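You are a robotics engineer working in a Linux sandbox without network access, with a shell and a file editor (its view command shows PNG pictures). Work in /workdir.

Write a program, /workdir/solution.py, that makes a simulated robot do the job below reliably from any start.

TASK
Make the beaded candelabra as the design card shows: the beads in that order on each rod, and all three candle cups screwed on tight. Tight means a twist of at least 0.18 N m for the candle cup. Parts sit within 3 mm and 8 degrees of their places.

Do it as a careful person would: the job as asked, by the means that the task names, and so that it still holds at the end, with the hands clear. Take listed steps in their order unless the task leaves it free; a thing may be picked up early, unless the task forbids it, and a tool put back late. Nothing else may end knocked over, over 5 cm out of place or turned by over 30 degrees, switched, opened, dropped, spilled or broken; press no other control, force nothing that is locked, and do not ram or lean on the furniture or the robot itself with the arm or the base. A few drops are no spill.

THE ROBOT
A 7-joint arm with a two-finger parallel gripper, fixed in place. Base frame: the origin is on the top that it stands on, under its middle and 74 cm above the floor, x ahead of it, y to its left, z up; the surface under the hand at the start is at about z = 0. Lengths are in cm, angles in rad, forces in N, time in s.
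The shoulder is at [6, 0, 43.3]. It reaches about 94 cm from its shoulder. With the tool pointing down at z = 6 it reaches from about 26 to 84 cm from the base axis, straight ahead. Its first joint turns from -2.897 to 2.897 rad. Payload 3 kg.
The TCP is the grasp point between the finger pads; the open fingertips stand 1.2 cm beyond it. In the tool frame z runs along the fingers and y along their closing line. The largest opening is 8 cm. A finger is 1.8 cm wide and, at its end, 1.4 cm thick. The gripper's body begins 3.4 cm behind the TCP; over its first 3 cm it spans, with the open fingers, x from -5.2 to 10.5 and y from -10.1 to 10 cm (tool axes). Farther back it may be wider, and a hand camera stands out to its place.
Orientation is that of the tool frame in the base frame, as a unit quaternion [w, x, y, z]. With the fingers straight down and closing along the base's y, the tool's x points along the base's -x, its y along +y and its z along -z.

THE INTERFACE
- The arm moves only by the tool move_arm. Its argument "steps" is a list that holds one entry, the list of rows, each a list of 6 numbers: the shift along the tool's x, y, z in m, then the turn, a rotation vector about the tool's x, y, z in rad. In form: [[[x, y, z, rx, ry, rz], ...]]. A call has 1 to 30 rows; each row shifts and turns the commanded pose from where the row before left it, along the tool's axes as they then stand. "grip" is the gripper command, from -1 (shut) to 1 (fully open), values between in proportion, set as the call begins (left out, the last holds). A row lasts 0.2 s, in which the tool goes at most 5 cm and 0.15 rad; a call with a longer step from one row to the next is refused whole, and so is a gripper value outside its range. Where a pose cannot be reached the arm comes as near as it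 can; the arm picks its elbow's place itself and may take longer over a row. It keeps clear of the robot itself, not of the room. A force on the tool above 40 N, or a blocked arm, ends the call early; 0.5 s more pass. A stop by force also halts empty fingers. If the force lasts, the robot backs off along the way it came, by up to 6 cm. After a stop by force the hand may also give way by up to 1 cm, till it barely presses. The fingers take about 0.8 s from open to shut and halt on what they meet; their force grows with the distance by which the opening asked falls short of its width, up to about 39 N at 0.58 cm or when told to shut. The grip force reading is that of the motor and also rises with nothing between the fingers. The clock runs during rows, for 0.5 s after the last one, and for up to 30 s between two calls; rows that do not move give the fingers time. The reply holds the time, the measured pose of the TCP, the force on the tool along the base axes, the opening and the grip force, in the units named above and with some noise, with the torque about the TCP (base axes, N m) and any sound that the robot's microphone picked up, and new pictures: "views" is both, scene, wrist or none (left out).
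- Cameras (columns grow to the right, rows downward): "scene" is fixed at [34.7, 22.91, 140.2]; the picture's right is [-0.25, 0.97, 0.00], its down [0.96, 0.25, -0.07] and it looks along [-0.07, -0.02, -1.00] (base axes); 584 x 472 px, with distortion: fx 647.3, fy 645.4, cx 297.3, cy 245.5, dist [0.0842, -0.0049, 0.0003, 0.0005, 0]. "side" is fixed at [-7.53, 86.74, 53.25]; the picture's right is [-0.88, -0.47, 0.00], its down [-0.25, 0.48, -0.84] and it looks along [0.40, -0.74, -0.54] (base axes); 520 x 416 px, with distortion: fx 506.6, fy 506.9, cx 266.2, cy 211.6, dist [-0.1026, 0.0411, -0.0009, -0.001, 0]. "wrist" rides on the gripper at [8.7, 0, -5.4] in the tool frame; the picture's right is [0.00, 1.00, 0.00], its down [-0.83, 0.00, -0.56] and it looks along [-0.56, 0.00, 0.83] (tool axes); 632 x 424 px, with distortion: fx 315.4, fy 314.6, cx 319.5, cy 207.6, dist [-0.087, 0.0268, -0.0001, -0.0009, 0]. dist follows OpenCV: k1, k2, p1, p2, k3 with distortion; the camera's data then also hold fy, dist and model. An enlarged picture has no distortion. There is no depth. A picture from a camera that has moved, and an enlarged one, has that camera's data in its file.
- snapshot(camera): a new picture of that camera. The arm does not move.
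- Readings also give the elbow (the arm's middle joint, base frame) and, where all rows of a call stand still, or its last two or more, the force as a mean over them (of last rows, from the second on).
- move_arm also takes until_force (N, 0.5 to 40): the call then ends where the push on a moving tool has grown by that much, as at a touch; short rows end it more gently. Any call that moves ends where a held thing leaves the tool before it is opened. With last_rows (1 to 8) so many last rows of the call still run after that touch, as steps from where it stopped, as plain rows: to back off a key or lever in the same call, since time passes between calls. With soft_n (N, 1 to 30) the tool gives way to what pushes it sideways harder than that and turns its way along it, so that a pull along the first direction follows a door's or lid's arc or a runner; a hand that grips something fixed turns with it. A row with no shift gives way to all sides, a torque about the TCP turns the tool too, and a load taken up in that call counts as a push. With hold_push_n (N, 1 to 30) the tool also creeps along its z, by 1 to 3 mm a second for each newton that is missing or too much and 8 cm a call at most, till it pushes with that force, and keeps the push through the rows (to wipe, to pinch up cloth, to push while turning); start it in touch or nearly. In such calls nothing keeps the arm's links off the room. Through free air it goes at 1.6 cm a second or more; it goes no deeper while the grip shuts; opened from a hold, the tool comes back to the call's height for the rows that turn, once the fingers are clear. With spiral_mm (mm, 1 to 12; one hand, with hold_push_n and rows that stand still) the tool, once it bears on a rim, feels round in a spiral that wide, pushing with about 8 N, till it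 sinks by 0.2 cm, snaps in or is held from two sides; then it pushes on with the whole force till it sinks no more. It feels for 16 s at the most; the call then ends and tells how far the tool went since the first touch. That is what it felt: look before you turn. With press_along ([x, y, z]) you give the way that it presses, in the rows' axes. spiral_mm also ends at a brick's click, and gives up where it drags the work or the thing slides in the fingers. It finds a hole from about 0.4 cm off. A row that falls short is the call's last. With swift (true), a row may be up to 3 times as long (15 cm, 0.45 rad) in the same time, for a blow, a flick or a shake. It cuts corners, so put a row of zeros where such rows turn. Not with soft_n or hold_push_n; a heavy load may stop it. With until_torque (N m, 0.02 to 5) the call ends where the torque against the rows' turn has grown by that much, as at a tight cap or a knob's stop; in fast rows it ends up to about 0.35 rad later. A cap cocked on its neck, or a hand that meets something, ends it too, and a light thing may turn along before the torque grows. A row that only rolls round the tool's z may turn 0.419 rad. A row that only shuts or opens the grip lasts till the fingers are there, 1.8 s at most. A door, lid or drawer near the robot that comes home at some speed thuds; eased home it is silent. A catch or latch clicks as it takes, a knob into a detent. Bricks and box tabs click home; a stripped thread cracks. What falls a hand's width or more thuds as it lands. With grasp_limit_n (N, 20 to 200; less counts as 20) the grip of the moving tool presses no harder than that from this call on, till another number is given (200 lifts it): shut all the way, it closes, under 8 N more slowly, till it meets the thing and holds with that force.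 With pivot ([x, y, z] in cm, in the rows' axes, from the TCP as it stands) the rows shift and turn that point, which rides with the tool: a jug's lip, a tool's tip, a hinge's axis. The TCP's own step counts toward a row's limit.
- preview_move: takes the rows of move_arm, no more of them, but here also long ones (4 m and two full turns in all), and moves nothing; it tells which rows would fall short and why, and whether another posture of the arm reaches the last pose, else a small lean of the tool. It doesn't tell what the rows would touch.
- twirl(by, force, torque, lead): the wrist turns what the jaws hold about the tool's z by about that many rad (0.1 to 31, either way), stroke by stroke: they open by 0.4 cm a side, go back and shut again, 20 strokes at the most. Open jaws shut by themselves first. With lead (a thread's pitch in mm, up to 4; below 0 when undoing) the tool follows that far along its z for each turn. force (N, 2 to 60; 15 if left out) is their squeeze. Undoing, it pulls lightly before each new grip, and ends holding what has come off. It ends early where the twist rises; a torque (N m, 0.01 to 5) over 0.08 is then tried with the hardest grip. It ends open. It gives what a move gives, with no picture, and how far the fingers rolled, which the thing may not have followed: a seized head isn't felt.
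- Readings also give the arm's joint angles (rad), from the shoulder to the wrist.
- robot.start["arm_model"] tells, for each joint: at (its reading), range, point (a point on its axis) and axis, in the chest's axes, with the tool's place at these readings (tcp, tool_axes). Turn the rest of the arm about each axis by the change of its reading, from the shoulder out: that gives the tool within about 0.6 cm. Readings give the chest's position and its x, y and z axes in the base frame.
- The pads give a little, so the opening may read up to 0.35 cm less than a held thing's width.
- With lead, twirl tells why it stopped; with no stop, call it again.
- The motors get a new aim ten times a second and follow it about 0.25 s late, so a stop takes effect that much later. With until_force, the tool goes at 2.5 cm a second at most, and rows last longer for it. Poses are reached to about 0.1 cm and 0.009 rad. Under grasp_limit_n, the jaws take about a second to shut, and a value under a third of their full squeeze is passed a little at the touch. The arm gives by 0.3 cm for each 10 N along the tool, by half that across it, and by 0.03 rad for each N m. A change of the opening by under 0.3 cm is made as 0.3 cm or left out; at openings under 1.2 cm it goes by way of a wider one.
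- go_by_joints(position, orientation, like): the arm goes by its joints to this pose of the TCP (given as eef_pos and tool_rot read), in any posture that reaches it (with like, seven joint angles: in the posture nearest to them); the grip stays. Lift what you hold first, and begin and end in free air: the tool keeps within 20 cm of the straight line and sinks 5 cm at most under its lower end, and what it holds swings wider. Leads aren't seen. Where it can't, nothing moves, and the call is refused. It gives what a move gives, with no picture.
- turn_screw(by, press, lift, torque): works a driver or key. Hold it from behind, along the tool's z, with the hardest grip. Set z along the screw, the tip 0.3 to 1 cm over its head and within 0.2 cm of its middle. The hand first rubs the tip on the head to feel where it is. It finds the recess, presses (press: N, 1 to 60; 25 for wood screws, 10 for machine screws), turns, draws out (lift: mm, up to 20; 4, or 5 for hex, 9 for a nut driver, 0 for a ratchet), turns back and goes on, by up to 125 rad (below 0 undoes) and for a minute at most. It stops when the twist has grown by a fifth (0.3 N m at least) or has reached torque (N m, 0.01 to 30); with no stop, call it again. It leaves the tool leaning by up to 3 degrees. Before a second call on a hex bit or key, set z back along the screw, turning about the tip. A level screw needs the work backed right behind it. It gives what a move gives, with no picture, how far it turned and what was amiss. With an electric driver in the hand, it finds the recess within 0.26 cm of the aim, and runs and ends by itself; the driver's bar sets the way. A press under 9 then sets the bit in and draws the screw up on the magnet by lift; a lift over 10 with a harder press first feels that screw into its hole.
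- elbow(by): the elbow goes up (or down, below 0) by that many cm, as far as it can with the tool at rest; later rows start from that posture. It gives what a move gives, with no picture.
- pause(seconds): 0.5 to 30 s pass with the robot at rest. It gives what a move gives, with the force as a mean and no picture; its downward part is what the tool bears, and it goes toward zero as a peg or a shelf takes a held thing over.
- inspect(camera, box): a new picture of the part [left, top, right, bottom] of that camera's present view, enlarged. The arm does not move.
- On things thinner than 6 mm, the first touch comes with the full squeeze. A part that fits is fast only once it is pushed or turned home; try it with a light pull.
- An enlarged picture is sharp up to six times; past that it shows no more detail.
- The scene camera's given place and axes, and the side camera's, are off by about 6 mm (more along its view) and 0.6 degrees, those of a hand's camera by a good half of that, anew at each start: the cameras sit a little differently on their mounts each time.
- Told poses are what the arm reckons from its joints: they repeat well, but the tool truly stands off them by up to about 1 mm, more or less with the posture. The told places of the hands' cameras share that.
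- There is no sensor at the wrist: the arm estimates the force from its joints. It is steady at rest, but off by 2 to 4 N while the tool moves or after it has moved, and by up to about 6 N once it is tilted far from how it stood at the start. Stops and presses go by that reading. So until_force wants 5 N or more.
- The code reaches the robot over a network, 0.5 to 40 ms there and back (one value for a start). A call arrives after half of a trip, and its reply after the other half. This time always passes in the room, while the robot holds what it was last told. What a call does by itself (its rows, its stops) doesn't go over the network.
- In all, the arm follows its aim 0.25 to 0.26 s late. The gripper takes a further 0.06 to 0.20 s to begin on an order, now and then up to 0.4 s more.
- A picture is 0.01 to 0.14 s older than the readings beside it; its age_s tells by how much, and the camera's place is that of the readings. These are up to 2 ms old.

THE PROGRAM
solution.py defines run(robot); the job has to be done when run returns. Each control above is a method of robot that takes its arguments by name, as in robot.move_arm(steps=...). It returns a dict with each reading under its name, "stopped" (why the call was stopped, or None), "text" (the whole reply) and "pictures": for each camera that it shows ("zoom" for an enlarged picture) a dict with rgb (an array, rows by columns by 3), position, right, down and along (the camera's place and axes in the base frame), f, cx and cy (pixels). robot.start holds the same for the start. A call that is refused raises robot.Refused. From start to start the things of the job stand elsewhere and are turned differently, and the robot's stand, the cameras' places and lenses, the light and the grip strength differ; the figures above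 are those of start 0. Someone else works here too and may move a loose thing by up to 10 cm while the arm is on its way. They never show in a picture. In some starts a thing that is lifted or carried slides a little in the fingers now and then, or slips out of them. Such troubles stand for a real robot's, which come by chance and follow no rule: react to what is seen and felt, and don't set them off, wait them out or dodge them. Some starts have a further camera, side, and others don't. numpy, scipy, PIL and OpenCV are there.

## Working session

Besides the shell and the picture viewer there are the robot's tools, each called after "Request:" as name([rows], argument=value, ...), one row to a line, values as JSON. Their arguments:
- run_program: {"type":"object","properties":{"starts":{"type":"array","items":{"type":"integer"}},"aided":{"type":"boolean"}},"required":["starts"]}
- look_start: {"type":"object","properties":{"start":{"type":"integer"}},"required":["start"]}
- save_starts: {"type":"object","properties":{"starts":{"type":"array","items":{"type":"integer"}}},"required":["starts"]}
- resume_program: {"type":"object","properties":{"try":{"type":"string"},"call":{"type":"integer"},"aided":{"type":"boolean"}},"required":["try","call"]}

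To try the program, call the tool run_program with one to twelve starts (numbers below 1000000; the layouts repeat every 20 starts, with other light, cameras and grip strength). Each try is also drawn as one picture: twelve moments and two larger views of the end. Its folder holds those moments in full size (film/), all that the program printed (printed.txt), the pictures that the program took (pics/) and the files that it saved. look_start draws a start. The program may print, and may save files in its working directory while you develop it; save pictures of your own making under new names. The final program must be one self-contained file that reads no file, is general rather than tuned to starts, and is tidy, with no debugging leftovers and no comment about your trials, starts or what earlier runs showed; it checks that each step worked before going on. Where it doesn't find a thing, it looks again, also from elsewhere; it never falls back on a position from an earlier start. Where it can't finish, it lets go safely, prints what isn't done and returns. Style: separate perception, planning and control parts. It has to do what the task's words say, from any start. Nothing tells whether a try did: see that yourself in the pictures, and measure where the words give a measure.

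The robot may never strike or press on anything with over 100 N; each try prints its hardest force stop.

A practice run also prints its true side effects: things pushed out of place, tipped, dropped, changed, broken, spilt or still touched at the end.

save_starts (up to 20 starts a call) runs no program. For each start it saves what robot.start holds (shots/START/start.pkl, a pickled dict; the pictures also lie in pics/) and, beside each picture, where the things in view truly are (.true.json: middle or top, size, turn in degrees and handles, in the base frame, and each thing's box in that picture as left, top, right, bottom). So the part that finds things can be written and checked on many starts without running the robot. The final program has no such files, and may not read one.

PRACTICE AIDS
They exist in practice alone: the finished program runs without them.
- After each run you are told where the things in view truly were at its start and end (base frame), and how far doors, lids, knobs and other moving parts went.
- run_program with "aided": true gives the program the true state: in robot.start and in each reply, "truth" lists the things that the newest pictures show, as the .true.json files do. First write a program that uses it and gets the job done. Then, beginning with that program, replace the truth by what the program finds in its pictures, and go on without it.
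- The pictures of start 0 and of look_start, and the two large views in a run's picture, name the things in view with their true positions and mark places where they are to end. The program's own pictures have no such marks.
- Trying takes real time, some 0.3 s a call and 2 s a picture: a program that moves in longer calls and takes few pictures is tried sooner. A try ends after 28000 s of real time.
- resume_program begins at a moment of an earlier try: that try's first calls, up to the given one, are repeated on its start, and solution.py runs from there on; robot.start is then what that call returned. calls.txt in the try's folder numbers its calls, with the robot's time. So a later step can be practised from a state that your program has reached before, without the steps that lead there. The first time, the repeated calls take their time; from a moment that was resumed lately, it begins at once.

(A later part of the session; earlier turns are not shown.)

View /workdir/runs/034_start43/film.png

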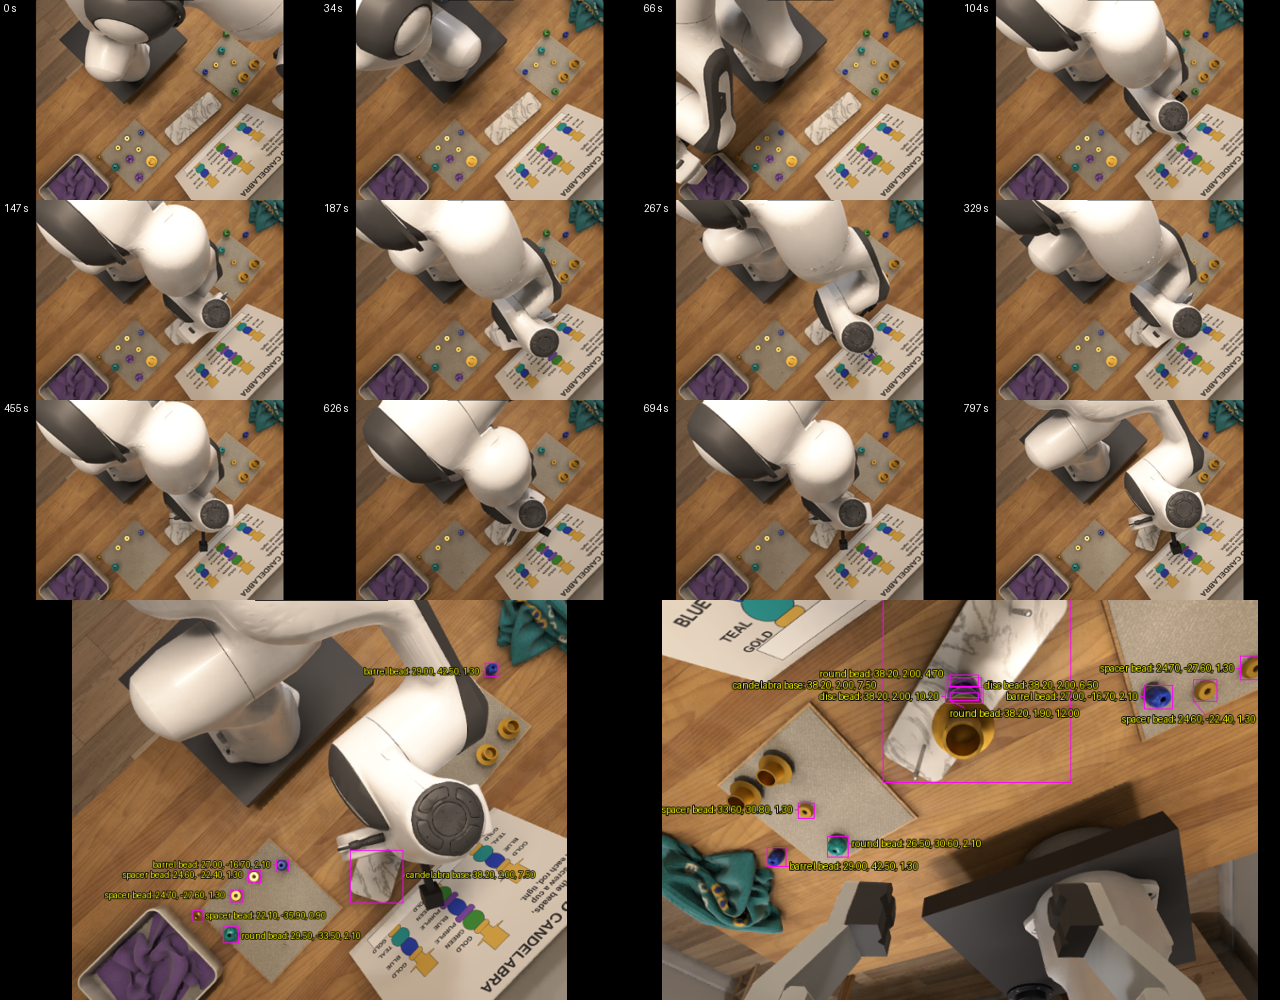

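```bash
cd /workdir; wc -l src/*.py; cat src/00_head.py src/10_facts.py src/60_arm.py
```

```text
   86 src/00_head.py
  122 src/10_facts.py
   82 src/20_views.py
  269 src/25_survey.py
  193 src/30_fit.py
   94 src/40_arm_model.py
  110 src/45_world.py
  404 src/50_plans.py
  173 src/60_arm.py
  510 src/70_job.py
 2043 total
"""Builds the beaded candelabra: threads the beads on the three rods and screws the cups on.

Lengths are in cm and angles in rad, in the base frame unless a name says otherwise.
The file has four parts: the facts of the job, perception, planning and control.
"""
from collections import namedtuple
from copy import copy
from dataclasses import dataclass, field, replace
from functools import lru_cache, partial
from itertools import product

import cv2
import numpy as np
from scipy.optimize import least_squares
from scipy.spatial.transform import Rotation

UP = np.array([0.0, 0.0, 1.0])


def unit(v):
    v = np.asarray(v, float)
    return v / np.maximum(np.linalg.norm(v, axis=-1, keepdims=True), 1e-9)


def turn(vector):
    return Rotation.from_rotvec(vector).as_matrix()


def turn_onto(a, b):
    """The smallest rotation that takes direction a to direction b."""
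    return turn(unit(np.cross(a, b)) * angle_between(a, b))


def angle_between(a, b):
    return np.arccos(np.clip(np.sum(unit(a) * unit(b), -1), -1, 1))


def turn_between(axes, others):
    """The angle of the rotation from one frame to another."""
    return np.arccos(np.clip((np.sum(axes * others, (-1, -2)) - 1) / 2, -1, 1))


def across(axis):
    """Two unit vectors at right angles to the axis and to each other."""
    first = unit(np.cross(axis, [0.377, 0.924, 0.061]))
    return first, np.cross(axis, first)


def spread_directions(count):
    """Unit vectors spread evenly over the sphere, the upper half first."""
    i = np.arange(count)
    z = 1 - 2 * i / (count - 1)
    r = np.sqrt(1 - z * z)
    return np.column_stack([r * np.cos(2.39996 * i), r * np.sin(2.39996 * i), z])


def ramp(value, low, high):
    return np.clip((value - low) / (high - low), 0, 1)


@dataclass
class Pose:
    """A place of the tool; the columns of `axes` are its x, y and z."""
    position: np.ndarray
    axes: np.ndarray

    def to_base(self, local):
        return self.position + np.asarray(local) @ self.axes.T

    def to_tool(self, points):
        return (points - self.position) @ self.axes

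    def moved(self, shift):
        return Pose(self.position + shift, self.axes)

    def raised_to(self, height):
        return self.moved(UP * max(height - self.position[2], 0))

    def drawn_back_to(self, height):
        return self.moved(self.axes[:, 2] * max(height - self.position[2], 0) / self.axes[2, 2])

    def spun(self, angle):
        """Turned about the upright, clockwise as seen from above."""
        return Pose(self.position, turn(-angle * UP) @ self.axes)


# ======================================================================================
# The job: its parts and their sizes
# ======================================================================================

@dataclass(frozen=True)
class Shape:
    """A turned part. Heights run along its axis from its middle, where it is gripped."""
    radius: float       # where it is gripped
    below: float        # from the middle to the lower end
    above: float        # from the middle to the upper end
    outline: tuple      # (radius, height) points of its convex profile
    rings: tuple        # sharp circular edges: (radius, height, facing, weight)

    @property
    def widest(self):
        return max(r for r, _ in self.outline)

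    @property
    def profile(self):
        """The outline with the rim of the lower end."""
        return np.array(self.outline + ((0.7, -self.below),))

    def depth(self, upness):
        """How far it reaches below its middle when its axis has this upward part."""
        upness = np.asarray(upness)[..., None]
        radii, heights = self.profile.T
        return np.max(radii * np.sqrt(np.maximum(1 - upness ** 2, 0)) - heights * upness, -1)


def bead_shape(radius, half, flat):
    h = np.linspace(-half, half, 25)
    r = np.sqrt(radius ** 2 - (radius ** 2 - flat ** 2) * (h / half) ** 2)
    edges = ((0.27, half - 0.08, 0.7), (0.37, half, 0.4), (flat, half, 0.5))
    rings = tuple((a, s * b, s, w) for s in (1, -1) for a, b, w in edges)
    return Shape(radius, half, half, tuple(zip(r, h)), rings)


ROUND = bead_shape(1.478, 1.25, 0.82)
SHAPES = {
    "gold": bead_shape(1.138, 0.45, 0.92),
    "purple": bead_shape(1.583, 0.55, 1.09),
    "blue": bead_shape(1.187, 1.3, 0.79),
    "teal": ROUND,
    "green": ROUND,
    "cup": Shape(1.29, 2.3, 1.1, ((2.18, -1.2), (2.18, -1.1), (1.29, 1.1)),
                 ((2.18, -1.1, 1, 1.0), (1.29, 1.1, 1, 1.0), (1.09, 1.1, 1, 1.0))),
}

BASE_SIZE, BASE_TOP = (25.0, 8.4), 2.6
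FELT_SIZE, MAT_SIZE, MAT_TOP = (20.4, 20.4), (21.0, 21.0), 0.8
ROD_PLACES, ROD_TIPS = (-8.5, 0.0, 8.5), (10.4, 15.1, 10.4)
ROD_RADIUS, DOME_RADIUS = 0.247, 0.23
CUP_LEAN = 0.65         # the tilt of a cup that rests on its foot and its pan
THREAD_END, THREAD_PITCH, CUP_TRAVEL = 1.45, 0.1, 0.4

Grip = namedtuple("Grip", "height opening")     # on a cup: the TCP's height over its middle, the fingers' gap
BY_SOCKET, BY_RIM = Grip(0.75, 3.5), Grip(-0.7, 5.3)

OUTER_BEADS = ("gold", "teal", "blue", "gold")
MIDDLE_BEADS = ("gold", "green", "purple", "blue", "purple", "green", "gold")
DESIGN = (OUTER_BEADS, MIDDLE_BEADS, OUTER_BEADS)


@dataclass(eq=False)
class Part:
    kind: str
    centre: np.ndarray
    score: float = 1.0
    axis: np.ndarray = field(default_factory=UP.copy)      # taken as upright till it is seen from close by


@dataclass(eq=False)
class Rod:
    name: str
    design: tuple
    tip: np.ndarray
    beads: int = 0              # how many of its beads are on it
    has_cup: bool = False
    turned: float = 0.0         # how far its cup has been screwed on
    seated: bool = False        # whether the cup has met the beads
    stiff_strokes: int = 0
    tight: bool = False

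    def seat(self, count):
        """The point of the rod's axis on top of so many beads."""
        return np.append(self.tip[:2], BASE_TOP + sum(2 * SHAPES[kind].above for kind in self.design[:count]))

    @property
    def bare(self):
        return self.tip[2] - self.seat(self.beads)[2]

    @property
    def top_part(self):
        """The next bead where it belongs or, when all are on, the cup where it is by now."""
        kind = (self.design + ("cup",))[self.beads]
        proud = max(CUP_TRAVEL - self.turned * THREAD_PITCH / (2 * np.pi), 0) if kind == "cup" else 0
        return Part(kind, self.seat(self.beads) + (SHAPES[kind].below + proud) * UP)


@dataclass
class Slab:
    """A flat rectangular thing on the table: the base or a mat."""
    centre: np.ndarray
    yaw: float
    size: tuple
    top: float
    score: float = 0.0

    @property
    def along(self):
        return np.array([np.cos(self.yaw), np.sin(self.yaw)])

    def outside(self, xy):
        """How far points lie outside the outline; negative inside."""
        d = xy - self.centre
        lengthwise, sideways = d @ self.along, d @ [-self.along[1], self.along[0]]
        return np.maximum(np.abs(lengthwise) - self.size[0] / 2, np.abs(sideways) - self.size[1] / 2)


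STAND = Slab(np.array([-10.0, 4.2]), 0.0, (50.0, 35.4), 10.2)      # the plate that the arm stands on


# ======================================================================================
# Control
# ======================================================================================

STILL = [0.0] * 6
FAST_TURN = 0.145       # rad a row
TOUCH_N, SLIDE_N, BUMP_N, STRAIN_N = 6, 7, 9, 14
LIGHT_GRIP_N, HARD_GRIP_N = 20, 200


class Setback(Exception):
    """A step did not work. The job goes on after a fresh look at the table."""


class Arm:
    """The robot's controls in terms of poses. Rows start from the commanded pose, kept in `aim`."""

    def __init__(self, robot):
        self.robot, self.reading = robot, robot.start
        self.aim, self.shut = self.pose, False

    @property
    def pose(self):
        turned = Rotation.from_quat(np.roll(self.reading["tool_rot"], -1))
        return Pose(np.array(self.reading["eef_pos"], float), turned.as_matrix())

    @property
    def joints(self):
        return np.array(self.reading["joint angles"], float)

    @property
    def holding(self):
        return self.shut and self.reading["finger_gap"] > 0.5

    def run(self, rows, **options):
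        try:
            self.reading = self.robot.move_arm(steps=[rows], **options)
        except self.robot.Refused as refusal:
            raise Setback(f"a move was refused: {refusal}") from refusal
        return not self.reading["stopped"]

    @staticmethod
    def rows(start, goal, step, angle=0.1):
        shift = goal.position - start.position
        spin = Rotation.from_matrix(start.axes.T @ goal.axes).as_rotvec()
        count = int(max(1, np.ceil(np.linalg.norm(shift) / step), np.ceil(np.linalg.norm(spin) / angle)))
        return [[*map(float, shift @ start.axes @ turn(spin * i / count) / count / 100), *map(float, spin / count)]
                for i in range(count)]

    def can_reach(self, *poses):
        """Whether straight moves lead through these poses."""
        rows = [row for a, b in zip((self.aim, *poses), poses) for row in self.rows(a, b, 20)]
        return len(rows) <= 30 and "would fall short" not in self.robot.preview_move(steps=[rows])

    def move(self, goal, step=3.0, angle=0.1, **options):
        """Goes straight to a pose, by `step` cm and `angle` rad a row. Tells whether it got there."""
        start, rows = self.aim, self.rows(self.aim, goal, step, angle)
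        arrived = all(self.run(rows[i:i + 30], **options) for i in range(0, len(rows), 30))
        if not arrived:
            way = unit(goal.position - start.position)
            on_line = start.moved(way * ((self.pose.position - start.position) @ way))
            goal = on_line if "row's line" in self.reading["stopped"] else self.pose
        self.take_aim(goal)
        return arrived

    def take_aim(self, expected):
        pose = self.pose
        near = np.linalg.norm(pose.position - expected.position) < 0.35
        self.aim = expected if near and turn_between(pose.axes, expected.axes) < 0.03 else pose

    def creep(self, goal, way, halts):
        """Comes up to a pose from the side `way`, taking out the arm's own error at each halt."""
        correction = np.zeros(3)
        for distance in halts:
            wanted = goal.moved(distance * way)
            if not self.move(wanted.moved(correction), 0.5 if distance > 1.0 else 0.2, until_force=TOUCH_N):
                return False
            correction = self.aim.position - self.pose.position
        return True

    def swing(self, goal, stops):
        """Goes to a pose by turning the joints evenly from stop to stop. Tells whether the arm took that way."""
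        path = joint_path([self.joints, *stops], SWING_STEP)
        poses = [*map(Pose, *forward_kinematics(path)[:2])][:-1] + [goal]
        for pose, like in zip(poses, path):
            try:
                self.reading = self.robot.go_by_joints(
                    position=pose.position.tolist(), like=like.tolist(),
                    orientation=np.roll(Rotation.from_matrix(pose.axes).as_quat(), 1).tolist())
            except self.robot.Refused:
                return False
            self.take_aim(pose)
            if self.reading["stopped"]:
                raise Setback("the arm was stopped on its way: " + self.reading["stopped"])
        return True

    def draw(self, shift):
        """Presses the fingertips on what they touch and keeps that push through a level shift."""
        goal = self.aim.moved(shift)
        self.run([STILL] * 4 + self.rows(self.aim, goal, 0.26), hold_push_n=SLIDE_N, until_force=3 * SLIDE_N,
                 press_along=(-UP @ goal.axes).tolist())
        self.aim = self.pose

    def settle(self):
        self.run([STILL])

    def open(self, opening):
        self.shut = False
        self.run([STILL], grip=float(min(opening / 4 - 1, 1)))

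    def close(self, force=LIGHT_GRIP_N):
        self.shut = True
        self.run([STILL], grip=-1, grasp_limit_n=force)

    def screw(self, angle, rate=FAST_TURN, **options):
        """Turns along the thread. Returns how far it got."""
        start = self.aim
        goal = start.spun(angle).moved(-angle * THREAD_PITCH / (2 * np.pi) * UP)
        self.move(goal, angle=rate, until_force=STRAIN_N, **options)
        return turn_between(start.axes, self.aim.axes)

    def twist_after(self, angle):
        """Turns a short step along the thread and reads the twist."""
        self.screw(angle)
        return self.reading["moment"][2]

    def wring(self, angle, torque, idle):
        """Turns in short steps till the twist is that much over its idle reading. Returns the most it met."""
        twists, most = [0.0] * 4, 0.0
        for _ in range(int(angle / 0.07)):
            twists.append(self.twist_after(0.07) - idle)
            most = max(most, np.mean(twists[-4:]))
            if self.reading["stopped"]:
                return 0.0
            if most > torque:
                break
        return most


class Camera:
    """The hand camera, with its colours and its mount as learnt from the first pictures."""

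    def __init__(self, arm):
        self.arm, self.palette, self.mount = arm, None, np.zeros(6)
        self.last = self.last_pose = None

    def picture(self):
        self.arm.settle()
        self.last, self.last_pose = self.arm.robot.snapshot(camera="wrist")["pictures"]["wrist"], self.arm.pose
        return self.last

    def box(self, point, radius):
        """The part of the present view that shows a ball, or None if it is out of view."""
        view, point = View(self.last, self.mount), self.last_pose.to_base(self.arm.pose.to_tool(point))
        if view.depth(point) < 0.6 * np.linalg.norm(point - view.origin):
            return None
        pixel, half = view.project(point), max(radius * view.focal[0] / view.depth(point), 35)
        size, halves = np.array(view.rgb.shape[1::-1]) - 1, np.array([1.5, 1]) * half
        if np.any(pixel < 0.6 * half) or np.any(pixel > size - 0.6 * half):
            return None
        corner = np.clip(pixel - halves, 0, np.maximum(size - 2 * halves, 0))
        return [*corner.tolist(), *np.minimum(corner + 2 * halves, size).tolist()]

    def zoom(self, point, radius, kind=None):
        """An enlarged picture of a place, made ready for fitting."""
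        self.arm.settle()
        box = self.box(point, radius)
        if box is None:
            raise Setback("the place to look at is out of view")
        view = View(self.arm.robot.inspect(camera="wrist", box=box)["pictures"]["zoom"], self.mount)
        return Evidence(view, point, self.palette.classes(view.rgb)[kind] if kind else None)
```

```bash
cd /workdir; cat src/70_job.py
```

```text
ALL_AXES = spread_directions(500)
SURE_SPOT, SURE_PART, SURE_STACKED, SURE_ROD = 0.45, 0.8, 1.0, 0.2      # least scores at which a thing counts as seen
PROBES = 0.13 * np.array([[0, 0, 0], [1, 0, 0], [-1, 0, 0], [0, 1, 0], [0, -1, 0]])     # where to feel for a hole
SLIDE_ABOVE = {"gold": 9, "purple": 9, "blue": 40, "teal": 40, "green": 40}     # grasp costs; flat beads slide best
SEAT_TORQUE, LEAST_TORQUE, AIMED_TORQUE = 0.2, 0.3, 0.36        # in N m; 0.18 counts as tight
FULL_TURN = 2 * np.pi * CUP_TRAVEL / THREAD_PITCH
MOST_SETBACKS, MOST_STROKES = 24, 45


class Job:
    def __init__(self, robot):
        self.arm = Arm(robot)
        self.camera = Camera(self.arm)
        self.world = self.hold = self.plan = None
        self.rods = [Rod(name, design, np.array([0, 0, tip]))
                     for name, design, tip in zip(("first outer", "middle", "second outer"), DESIGN, ROD_TIPS)]
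        self.trouble = []       # places where a part was not found or not got
        self.refused = []       # plans that have failed; without joint angles where the pose itself was at fault
        self.unchecked = None   # a rod that may have got a part which has not been seen on it

    # ---------------------------------------------------------------- the order of work

    def work(self):
        """Beads first, then cups; the outer rods before the middle one, which is taller."""
        rods = [self.rods[i] for i in (0, 2, 1)]
        for _ in range(MOST_SETBACKS):
            try:
                self.let_go()
                self.survey()
                if self.unchecked:
                    self.count_top_part(self.unchecked)
                    self.unchecked = None
                for rod in rods:
                    while rod.beads < len(rod.design):
                        self.add_part(rod)
                for rod in rods:
                    if not rod.has_cup:
                        self.add_part(rod)
                    if not rod.tight:
                        self.tighten(rod)
                return
            except (Setback, ValueError) as setback:
                print("Setback:", setback)
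                self.give_up_plan()

    def left_to_do(self):
        for rod in self.rods:
            if rod.beads < len(rod.design):
                yield f"the {rod.name} rod lacks the beads {', '.join(rod.design[rod.beads:])}"
            if not rod.tight:
                yield f"the cup of the {rod.name} rod is not {'tight' if rod.has_cup else 'on'}"

    def let_go(self):
        """Puts down what is held and lifts the empty hand clear."""
        for _ in range(3):
            if self.arm.holding and self.hold:
                try:
                    self.set_down()
                except (Setback, ValueError) as setback:
                    print("Setback:", setback)
                    self.give_up_plan()
        if self.arm.shut:
            self.arm.open(self.arm.reading["finger_gap"] + 1)
        self.hold = None
        self.arm.move(self.arm.aim.raised_to(ROD_TIPS[1] + 7))
        self.leave_shoulder()
        self.arm.move(self.arm.aim.raised_to(30))

    # ---------------------------------------------------------------- getting about

    def check_hold(self):
        if self.hold and not self.arm.holding:
            kind, self.hold = self.hold.kind, None
            raise Setback(f"the {kind} part has left the fingers")

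    def go(self, pose):
        """A straight move through free air, which feels its way where it is low."""
        low = min(pose.position[2], self.arm.aim.position[2]) < self.world.transit_height - 0.5
        arrived = self.arm.move(pose, 2.0, **({"until_force": BUMP_N} if low else {}))
        self.check_hold()
        if not arrived:
            raise Setback("the hand was stopped on its way: " + self.arm.reading["stopped"])

    def lift(self, height=0.0):
        """Goes straight up to the height of transit, feeling its way at first."""
        self.go(self.arm.aim.moved(2.5 * UP))
        self.arm.move(self.arm.aim.raised_to(max(height, self.world.transit_height)))
        self.check_hold()

    def leave_shoulder(self):
        """Moves a lifted hand outward if the wrist is so near the shoulder that the joints may not turn freely."""
        if shoulder_room(self.arm.joints[None])[0] < 1.5:
            outward = unit((self.arm.aim.position - SHOULDER) * [1, 1, 0])
            self.arm.move(self.arm.aim.moved(3 * outward), until_force=BUMP_N)

    def travel(self, pose, joints):
        """Lifts the hand and takes it by the joints to a place above a pose. Tells whether it got there."""
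        arm, height = self.arm, self.world.transit_height
        for _ in range(4):
            if arm.aim.position[2] < height - 0.5:
                arm.move(arm.aim.raised_to(height))
            self.leave_shoulder()
            self.check_hold()
            transit = plan_transit(self.world, arm.aim, arm.joints, pose, joints)
            if transit is None:
                break
            first, last, stops = transit
            height = first.position[2]
            if arm.aim.position[2] > height - 0.5:
                return arm.swing(last, stops)
        return False

    def come_to(self, plan, pose):
        """Brings the hand to a pose from which a plan's pose is in reach. Tells whether it could."""
        arm, ready = self.arm, False
        if np.linalg.norm((pose.position - arm.aim.position)[:2]) < 10 and turn_between(pose.axes, arm.aim.axes) < 0.45:
            share = np.linspace(0, 1, 8)[1:, None]
            spin = Rotation.from_matrix(arm.aim.axes.T @ pose.axes).as_rotvec()
            rooms = path_clearance(self.world, arm.aim.position + share * (pose.position - arm.aim.position),
                                   arm.aim.axes @ turn(share * spin))
            ready = rooms.min() > 0.3 and arm.can_reach(pose, plan.pose)
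        ready = ready or self.travel(pose, plan.joints) and arm.can_reach(pose, plan.pose)
        self.check_hold()
        if ready:
            self.go(pose)
        return ready

    def approach(self, planner, station):
        """Plans and goes to the plan's station; plans anew where the arm cannot follow. Returns the pose planned."""
        for _ in range(8):
            self.plan = planner(self.arm.joints, self.refused)
            if self.plan is None:
                break
            if self.come_to(self.plan, station(self.plan.pose)):
                return self.plan.pose
            self.refused.append(self.plan)
        return None

    def give_up_plan(self):
        """Makes the planner shun the pose that it chose last."""
        if self.plan:
            self.refused.append(Plan(self.plan.pose))

    def look_at(self, point, radius, kind):
        """An enlarged picture from where the hand is or, if the place is out of its view, from above."""
        if self.camera.box(point, radius) is None:
            self.approach(partial(plan_look, self.world, point), lambda pose: pose)
        return self.camera.zoom(point, radius, kind)

    # ---------------------------------------------------------------- finding things

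    def survey(self):
        """Looks over the whole table and makes a new model of it."""
        self.arm.open(8)
        pictures = []
        for pose in survey_poses():
            joints = min(inverse_kinematics(pose), key=lambda q: abs(q[2]) + abs(q[4]))
            if self.world and not pictures and not self.travel(pose, joints):
                continue
            if self.arm.swing(pose, [joints]):
                pictures.append(self.camera.picture())
        if len(pictures) < 10:
            raise Setback("the arm could not look over the table")
        self.world = self.interpret(pictures)

    def interpret(self, pictures):
        camera = self.camera
        camera.palette = Palette([p["rgb"] for p in pictures])
        camera.mount, points = calibrate(pictures, camera.palette)
        survey = Survey([View(p, camera.mount) for p in pictures], camera.palette)
        felts = find_slabs(survey, FELT_SIZE, MAT_TOP, 2)
        base, = find_slabs(survey, BASE_SIZE, BASE_TOP, 1, felts)
        if self.world and base.along @ self.world.base.along < 0:
            base.yaw += np.pi
        for rod, place in zip(self.rods, ROD_PLACES):
            rod.tip[:2] = base.centre + place * base.along
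        card = find_card(points)
        parts = self.likely_parts(find_parts(survey, base, felts, card))
        mats = [replace(felt, size=MAT_SIZE) for felt in felts]
        return World(base, mats, card, map_clutter(survey, [base, *felts], parts, card), parts, self.rods)

    def troubles_at(self, part):
        return sum(np.linalg.norm((part.centre - place)[:2]) < 1.5 for place in self.trouble)

    def likely_parts(self, spots):
        """The clear spots, and as many doubtful ones as it takes to make up the numbers."""
        wanted = [kind for rod in self.rods for kind in rod.design[rod.beads:] + ("cup",) * (not rod.has_cup)]
        parts = []
        for spot in spots:
            lacking = sum(p.kind == spot.kind for p in parts) < wanted.count(spot.kind)
            if spot.score > SURE_SPOT or lacking and not self.troubles_at(spot):
                parts.append(spot)
        return parts

    def examine(self, part, evidence):
        """Takes one more close picture of a part and finds its pose on the last two."""
        axes = ALL_AXES[:None if part.kind == "cup" else 250]
        for span in (0.4,) if evidence else (0.9, 2.0):
            latest = self.look_at(part.centre, SHAPES[part.kind].widest + span + 0.5, part.kind)
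            fit = fit_part(part.kind, evidence[-1:] + [latest], part.centre, axes, span)
            if fit.score > SURE_PART:
                break
        else:
            raise Setback(f"the {part.kind} part is not where it was")
        evidence.append(latest)
        part.centre, part.axis = fit.centre, fit.axis if part.kind == "cup" else fit.axis * np.sign(fit.axis[2])
        upright = angle_between(part.axis, UP) < 0.12
        if upright:
            part.axis = UP
        (low, high), seen = self.world.resting_heights(part), part.centre[2]
        if seen < high + 0.35:
            height = (low if seen < (low + high) / 2 else high) if upright else np.clip(seen, low, high)
            part.centre = triangulate(fit.sightings, height)

    def examine_hold(self):
        """Finds how the held part sits now."""
        hold, pose = self.hold, self.arm.pose
        centre, axis = pose.to_base(hold.centre), pose.axes @ hold.axis
        for span in (0.6, 1.6):
            evidence = [self.camera.zoom(centre, SHAPES[hold.kind].widest + span + 0.3, hold.kind)]
            self.check_hold()
            fit = fit_part(hold.kind, evidence, centre, ALL_AXES[angle_between(ALL_AXES, axis) < 1.6], span, axis)
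            if fit.score > SURE_PART:
                self.hold = Hold.of(hold.kind, self.arm.pose, fit.centre_near(centre), fit.axis)
                return
        raise Setback(f"the {hold.kind} part cannot be made out between the fingers")

    def find_tip(self, rod, axes):
        """A rod's tip as sighted from two sides, or None if it does not stand out from there."""
        sightings = []
        for view, span in zip(ROD_VIEWS, (0.7, 0.35)):
            if sightings:
                self.go(Pose(rod.tip - axes @ view, axes))
            sighting, score = fit_rod(self.camera.zoom(rod.tip - 0.6 * UP, span + 1.1), rod, span)
            if score < SURE_ROD:
                return None
            sightings.append(sighting)
            tip = triangulate(sightings, rod.tip[2], 1.0)
            rod.tip[:2] = tip[:2]
        return tip

    # ---------------------------------------------------------------- taking and leaving

    def fetch(self, rod):
        """Ends holding the rod's next part so that it can go on the rod."""
        kind = rod.top_part.kind
        parts = [p for p in self.world.parts if p.kind == kind]
        if not parts:
            raise Setback(f"no {kind} part is to be seen")
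        part = min(parts, key=lambda p: 30 * self.troubles_at(p) + 60 * (p.score < SURE_SPOT)
                   + self.world.base.outside(p.centre[:2]))
        onward = onward_costs(self.world, rod, self.arm.joints, self.refused)
        for last_chance in (False, False, False, False, True):
            try:
                self.pick(part, onward)
            except Setback:
                self.trouble.append(part.centre)
                raise
            self.examine_hold()
            if self.hold.threadable:
                plan = plan_threading(self.world, rod, self.hold, self.arm.joints, self.refused)
                if plan and (last_chance or plan.cost < onward.min() + 6):
                    return
            part = self.set_down()
        raise Setback(f"the {kind} part cannot be held so that it goes on the {rod.name} rod")

    def glance(self, part, onward):
        """Looks at a part from the height of transit. Returns the pictures taken."""
        world, evidence = self.world, []
        self.arm.open(grasp_opening(part.kind))
        self.approach(partial(plan_glance, world, part, onward), lambda pose: pose.drawn_back_to(world.transit_height))
        self.examine(part, evidence)
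        return evidence

    def close_in(self, part, onward, evidence):
        """Looks at a part from close by and ends just above the grasp that it returns, if there is one."""
        def planner(now, refused):
            return plan_grasp(self.world, part, onward, now, refused, self.arm.aim)

        self.arm.open(grasp_opening(part.kind))
        for _ in range(4):
            if not self.approach(planner, lambda pose: pose.moved(4.5 * UP)):
                break
            self.examine(part, evidence)
            plan = planner(self.arm.joints, self.refused)
            if plan and turn_between(plan.pose.axes, self.arm.aim.axes) < 0.2:
                return plan.pose
        return None

    def grip(self, part, grasp):
        """Sinks to a grasp and shuts the fingers. Tells whether they came up with the part."""
        arm, closing = self.arm, grasp.axes[:, 1]
        way = unit(UP - closing * closing[2])
        if not arm.creep(grasp, way, (3.2, 1.1, 0.0)):
            arm.move(arm.aim.moved(0.1 * way))
        hold = Hold.of(part.kind, arm.pose, part.centre, part.axis)
        if np.linalg.norm(arm.pose.position - grasp.position) < 0.5 and hold.centre[2] < FINGER_REACH - 0.12:
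            arm.close()
            hold.centre[1] = 0
            arm.move(arm.aim.moved(1.5 * way), 0.5)
            if arm.holding:
                self.hold = hold
                self.world.parts.remove(part)
                self.lift()
                return True
            arm.open(grasp_opening(part.kind))
        self.give_up_plan()
        arm.move(arm.aim.moved(4 * way))
        return False

    def slide(self, part, worth):
        """Draws a bead under the fingertips to a better place, if that costs less than it is worth."""
        arm, world = self.arm, self.world.without(part)
        goals = slide_goals(world, part, arm.joints)

        def planner(now, refused):
            plan = plan_slide(world, part, goals, now, refused)
            return plan if plan and plan.cost < worth else None

        touch = self.approach(planner, lambda pose: pose.moved(4 * UP))
        if touch is None:
            return False
        self.refused.append(Plan(touch, shift=self.plan.shift))
        arm.open(0)
        arm.creep(touch, UP, (1.5, 0.0))
        start = arm.pose.position
        arm.draw(self.plan.shift)
        place = part.centre + 0.83 * (arm.pose.position - start)       # the bead lags behind the fingers
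        part.centre, part.axis = np.append(place[:2], world.floor(place) + SHAPES[part.kind].below), UP
        arm.move(arm.aim.moved(UP), 0.5)
        self.lift()
        return True

    def pick(self, part, onward):
        """Takes a part up. A bead that is hard to grip where it lies is first slid to a better place."""
        misses = slides = 0
        while misses < 3:
            evidence = self.glance(part, onward)
            plan = plan_grasp(self.world, part, onward, self.arm.joints, self.refused)
            cost = plan.cost if plan and misses < 2 else np.inf
            if cost > SLIDE_ABOVE.get(part.kind, np.inf) and slides < 2 and self.slide(part, cost - 2):
                slides += 1
                continue
            grasp = self.close_in(part, onward, evidence)
            if grasp and self.grip(part, grasp):
                return
            misses += 1 if plan else 3
        raise Setback(f"the fingers do not get hold of the {part.kind} part")

    def set_down(self):
        """Puts the held part on a free spot and returns it as a loose part."""
        arm, hold = self.arm, self.hold
        place = self.approach(partial(plan_set_down, self.world, hold, arm.aim.position),
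                              lambda pose: pose.moved(3 * UP))
        if place is None:
            raise Setback(f"there is no way to put the {hold.kind} part down")
        arm.creep(place, UP, (1.1, 0.0))
        self.check_hold()
        centre = arm.pose.to_base(hold.centre)
        part = Part(hold.kind, np.append(centre[:2], self.world.floor(centre) + SHAPES[hold.kind].below))
        self.release(hold.kind)
        self.world.parts.append(part)
        return part

    def release(self, kind, height=0.0):
        self.arm.open(grasp_opening(kind) + 0.3)
        self.hold = None
        self.lift(height)

    # ---------------------------------------------------------------- at the rods

    def line_up(self, rod):
        """Measures the rod and the held part. Returns the pose with the hole on the tip, and the depth to go."""
        for _ in range(4):
            end = self.approach(partial(plan_threading, self.world, rod, self.hold),
                                lambda pose: Pose(rod.tip - pose.axes @ ROD_VIEWS[0], pose.axes))
            if end is None:
                raise Setback(f"there is no way to reach the {rod.name} rod")
            depth, tip = rod.tip[2] - end.to_base(self.hold.mouth)[2], self.find_tip(rod, end.axes)
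            if tip is None:
                self.give_up_plan()
                continue
            self.examine_hold()
            if not self.hold.threadable:
                raise Setback(f"the {self.hold.kind} part has turned in the fingers")
            if angle_between(end.axes @ self.hold.axis, UP) < 0.12:
                axes = turn_onto(end.axes @ self.hold.axis, UP) @ end.axes
                return Pose(tip - axes @ self.hold.mouth, axes), depth
        raise Setback(f"the {self.hold.kind} part cannot be lined up with the {rod.name} rod")

    def put_on_rod(self, rod):
        """Lowers the held part till the rod is so deep in its hole that it stays on."""
        arm, enough = self.arm, 0.3 if self.hold.kind == "cup" else 0.5
        for _ in range(3):
            onto, depth = self.line_up(rod)
            for probe in PROBES @ onto.axes.T * [1, 1, 0]:
                self.go(onto.moved(probe + 2.5 * UP))
                arm.creep(onto.moved(probe), UP, (1.5, 0.5, -depth))
                self.check_hold()
                if onto.position[2] - arm.pose.position[2] > enough:
                    return
            self.go(arm.aim.moved(4 * UP))
            self.give_up_plan()
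        raise Setback(f"the {self.hold.kind} part does not go on the {rod.name} rod")

    def see_top_part(self, rod):
        """The rod's next bead, or its cup, if it is seen upright in its place."""
        part = rod.top_part
        fit = fit_part(part.kind, [self.look_at(part.centre, SHAPES[part.kind].widest + 0.8, part.kind)],
                       part.centre, UP[None], 0.5)
        if fit.score > SURE_STACKED and abs(fit.centre[2] - part.centre[2]) < 0.7:
            return Part(part.kind, triangulate(fit.sightings, part.centre[2]), fit.score, fit.axis)
        return None

    def count_top_part(self, rod):
        part = self.see_top_part(rod)
        if part and part.kind == "cup":
            rod.has_cup = True
        elif part:
            rod.beads += 1
        return bool(part)

    def add_part(self, rod):
        """Threads the rod's next bead or, after the last, starts its cup on the thread."""
        kind = rod.top_part.kind
        self.fetch(rod)
        self.unchecked = rod
        self.put_on_rod(rod)
        if kind == "cup":
            self.hold, self.unchecked, rod.has_cup = None, None, True
            rod.turned += self.arm.screw(HALF_STROKE, FAST_TURN / 2)
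        self.release(kind, rod.tip[2] + 6)
        if kind != "cup" and not self.count_top_part(rod):
            raise Setback(f"the {kind} bead is not to be seen on the {rod.name} rod")
        self.unchecked = None
        self.refused = [plan for plan in self.refused if plan.joints is not None][-6:]

    # ---------------------------------------------------------------- screwing the cups on

    def reach_cup(self, rod):
        """Lowers the open fingers round the rod's cup. Returns the grip and the pose about which they turn."""
        arm = self.arm
        for grip in [BY_RIM] * 3 * bool(rod.seated) + [BY_SOCKET] * 5:      # the rim gives more leverage
            arm.open(grip.opening + 0.3)
            pose = self.approach(partial(plan_turning, self.world, rod, grip), lambda pose: pose.moved(4.5 * UP))
            if pose is None:
                continue
            cup = self.see_top_part(rod)
            if cup is None:
                rod.has_cup, rod.seated, self.unchecked = False, False, rod
                raise Setback(f"the cup is not to be seen on the {rod.name} rod")
            rod.tip[:2] = cup.centre[:2]
            middle = Pose(cup.centre + grip.height * UP, pose.axes)
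            if arm.can_reach(middle, *self.stroke(middle)) and arm.creep(middle, UP, (3.0, 0.0)):
                return grip, arm.aim
            self.refused.append(self.plan)
            self.lift()
        raise Setback(f"there is no room to turn the {rod.name} cup")

    @staticmethod
    def stroke(middle):
        return middle.spun(-HALF_STROKE), middle.spun(HALF_STROKE)

    def turn_cup(self, rod, grip, middle):
        """One stroke: with a light grip till the cup meets the beads, then with the hardest."""
        arm, (first, last) = self.arm, self.stroke(middle)
        arm.move(first, angle=FAST_TURN, until_force=BUMP_N)
        idle = np.mean([arm.twist_after(0.03) for _ in range(5)]) if rod.seated else None
        start, pull = arm.aim, -arm.pose.position
        arm.close(HARD_GRIP_N if rod.seated else LIGHT_GRIP_N)
        pull += arm.pose.position
        if not arm.holding:
            raise Setback(f"the {rod.name} cup is not between the fingers")
        if rod.seated:
            twist = arm.wring(turn_between(start.axes, last.axes), AIMED_TORQUE, idle)
            rod.stiff_strokes += twist > SEAT_TORQUE
            rod.tight = twist > LEAST_TORQUE or rod.stiff_strokes > 3       # a weak grip slips short of the aim
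        else:
            arm.screw(turn_between(start.axes, last.axes), until_torque=SEAT_TORQUE)
        rod.turned += turn_between(start.axes, arm.aim.axes)
        rod.seated |= rod.turned > FULL_TURN - (4 if "torque" in (arm.reading["stopped"] or "") else 0)
        pull += arm.pose.position
        arm.open(grip.opening)
        middle.position[:2] += 0.6 * (pull - arm.pose.position)[:2]     # the cup draws the hand onto its axis

    def tighten(self, rod):
        arm, middle = self.arm, None
        for _ in range(MOST_STROKES):
            if middle is None:
                (grip, middle), posture, seated = self.reach_cup(rod), arm.joints, rod.seated
            self.turn_cup(rod, grip, middle)
            drifted = np.abs(arm.joints - posture)[:6].max() > 0.8
            if rod.tight:
                self.lift(rod.tip[2] + 7)
                return
            if rod.seated != seated or drifted or not arm.can_reach(*self.stroke(middle)):
                self.go(arm.aim.moved(3.5 * UP))
                middle = None
        raise Setback(f"the {rod.name} cup does not get tight")


def run(robot):
    job = Job(robot)
    job.work()
    try:
        job.let_go()
    except Setback as setback:
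        print("Setback:", setback)
    undone = list(job.left_to_do())
    print("Not done: " + "; ".join(undone) if undone else "The candelabra is complete.")
```

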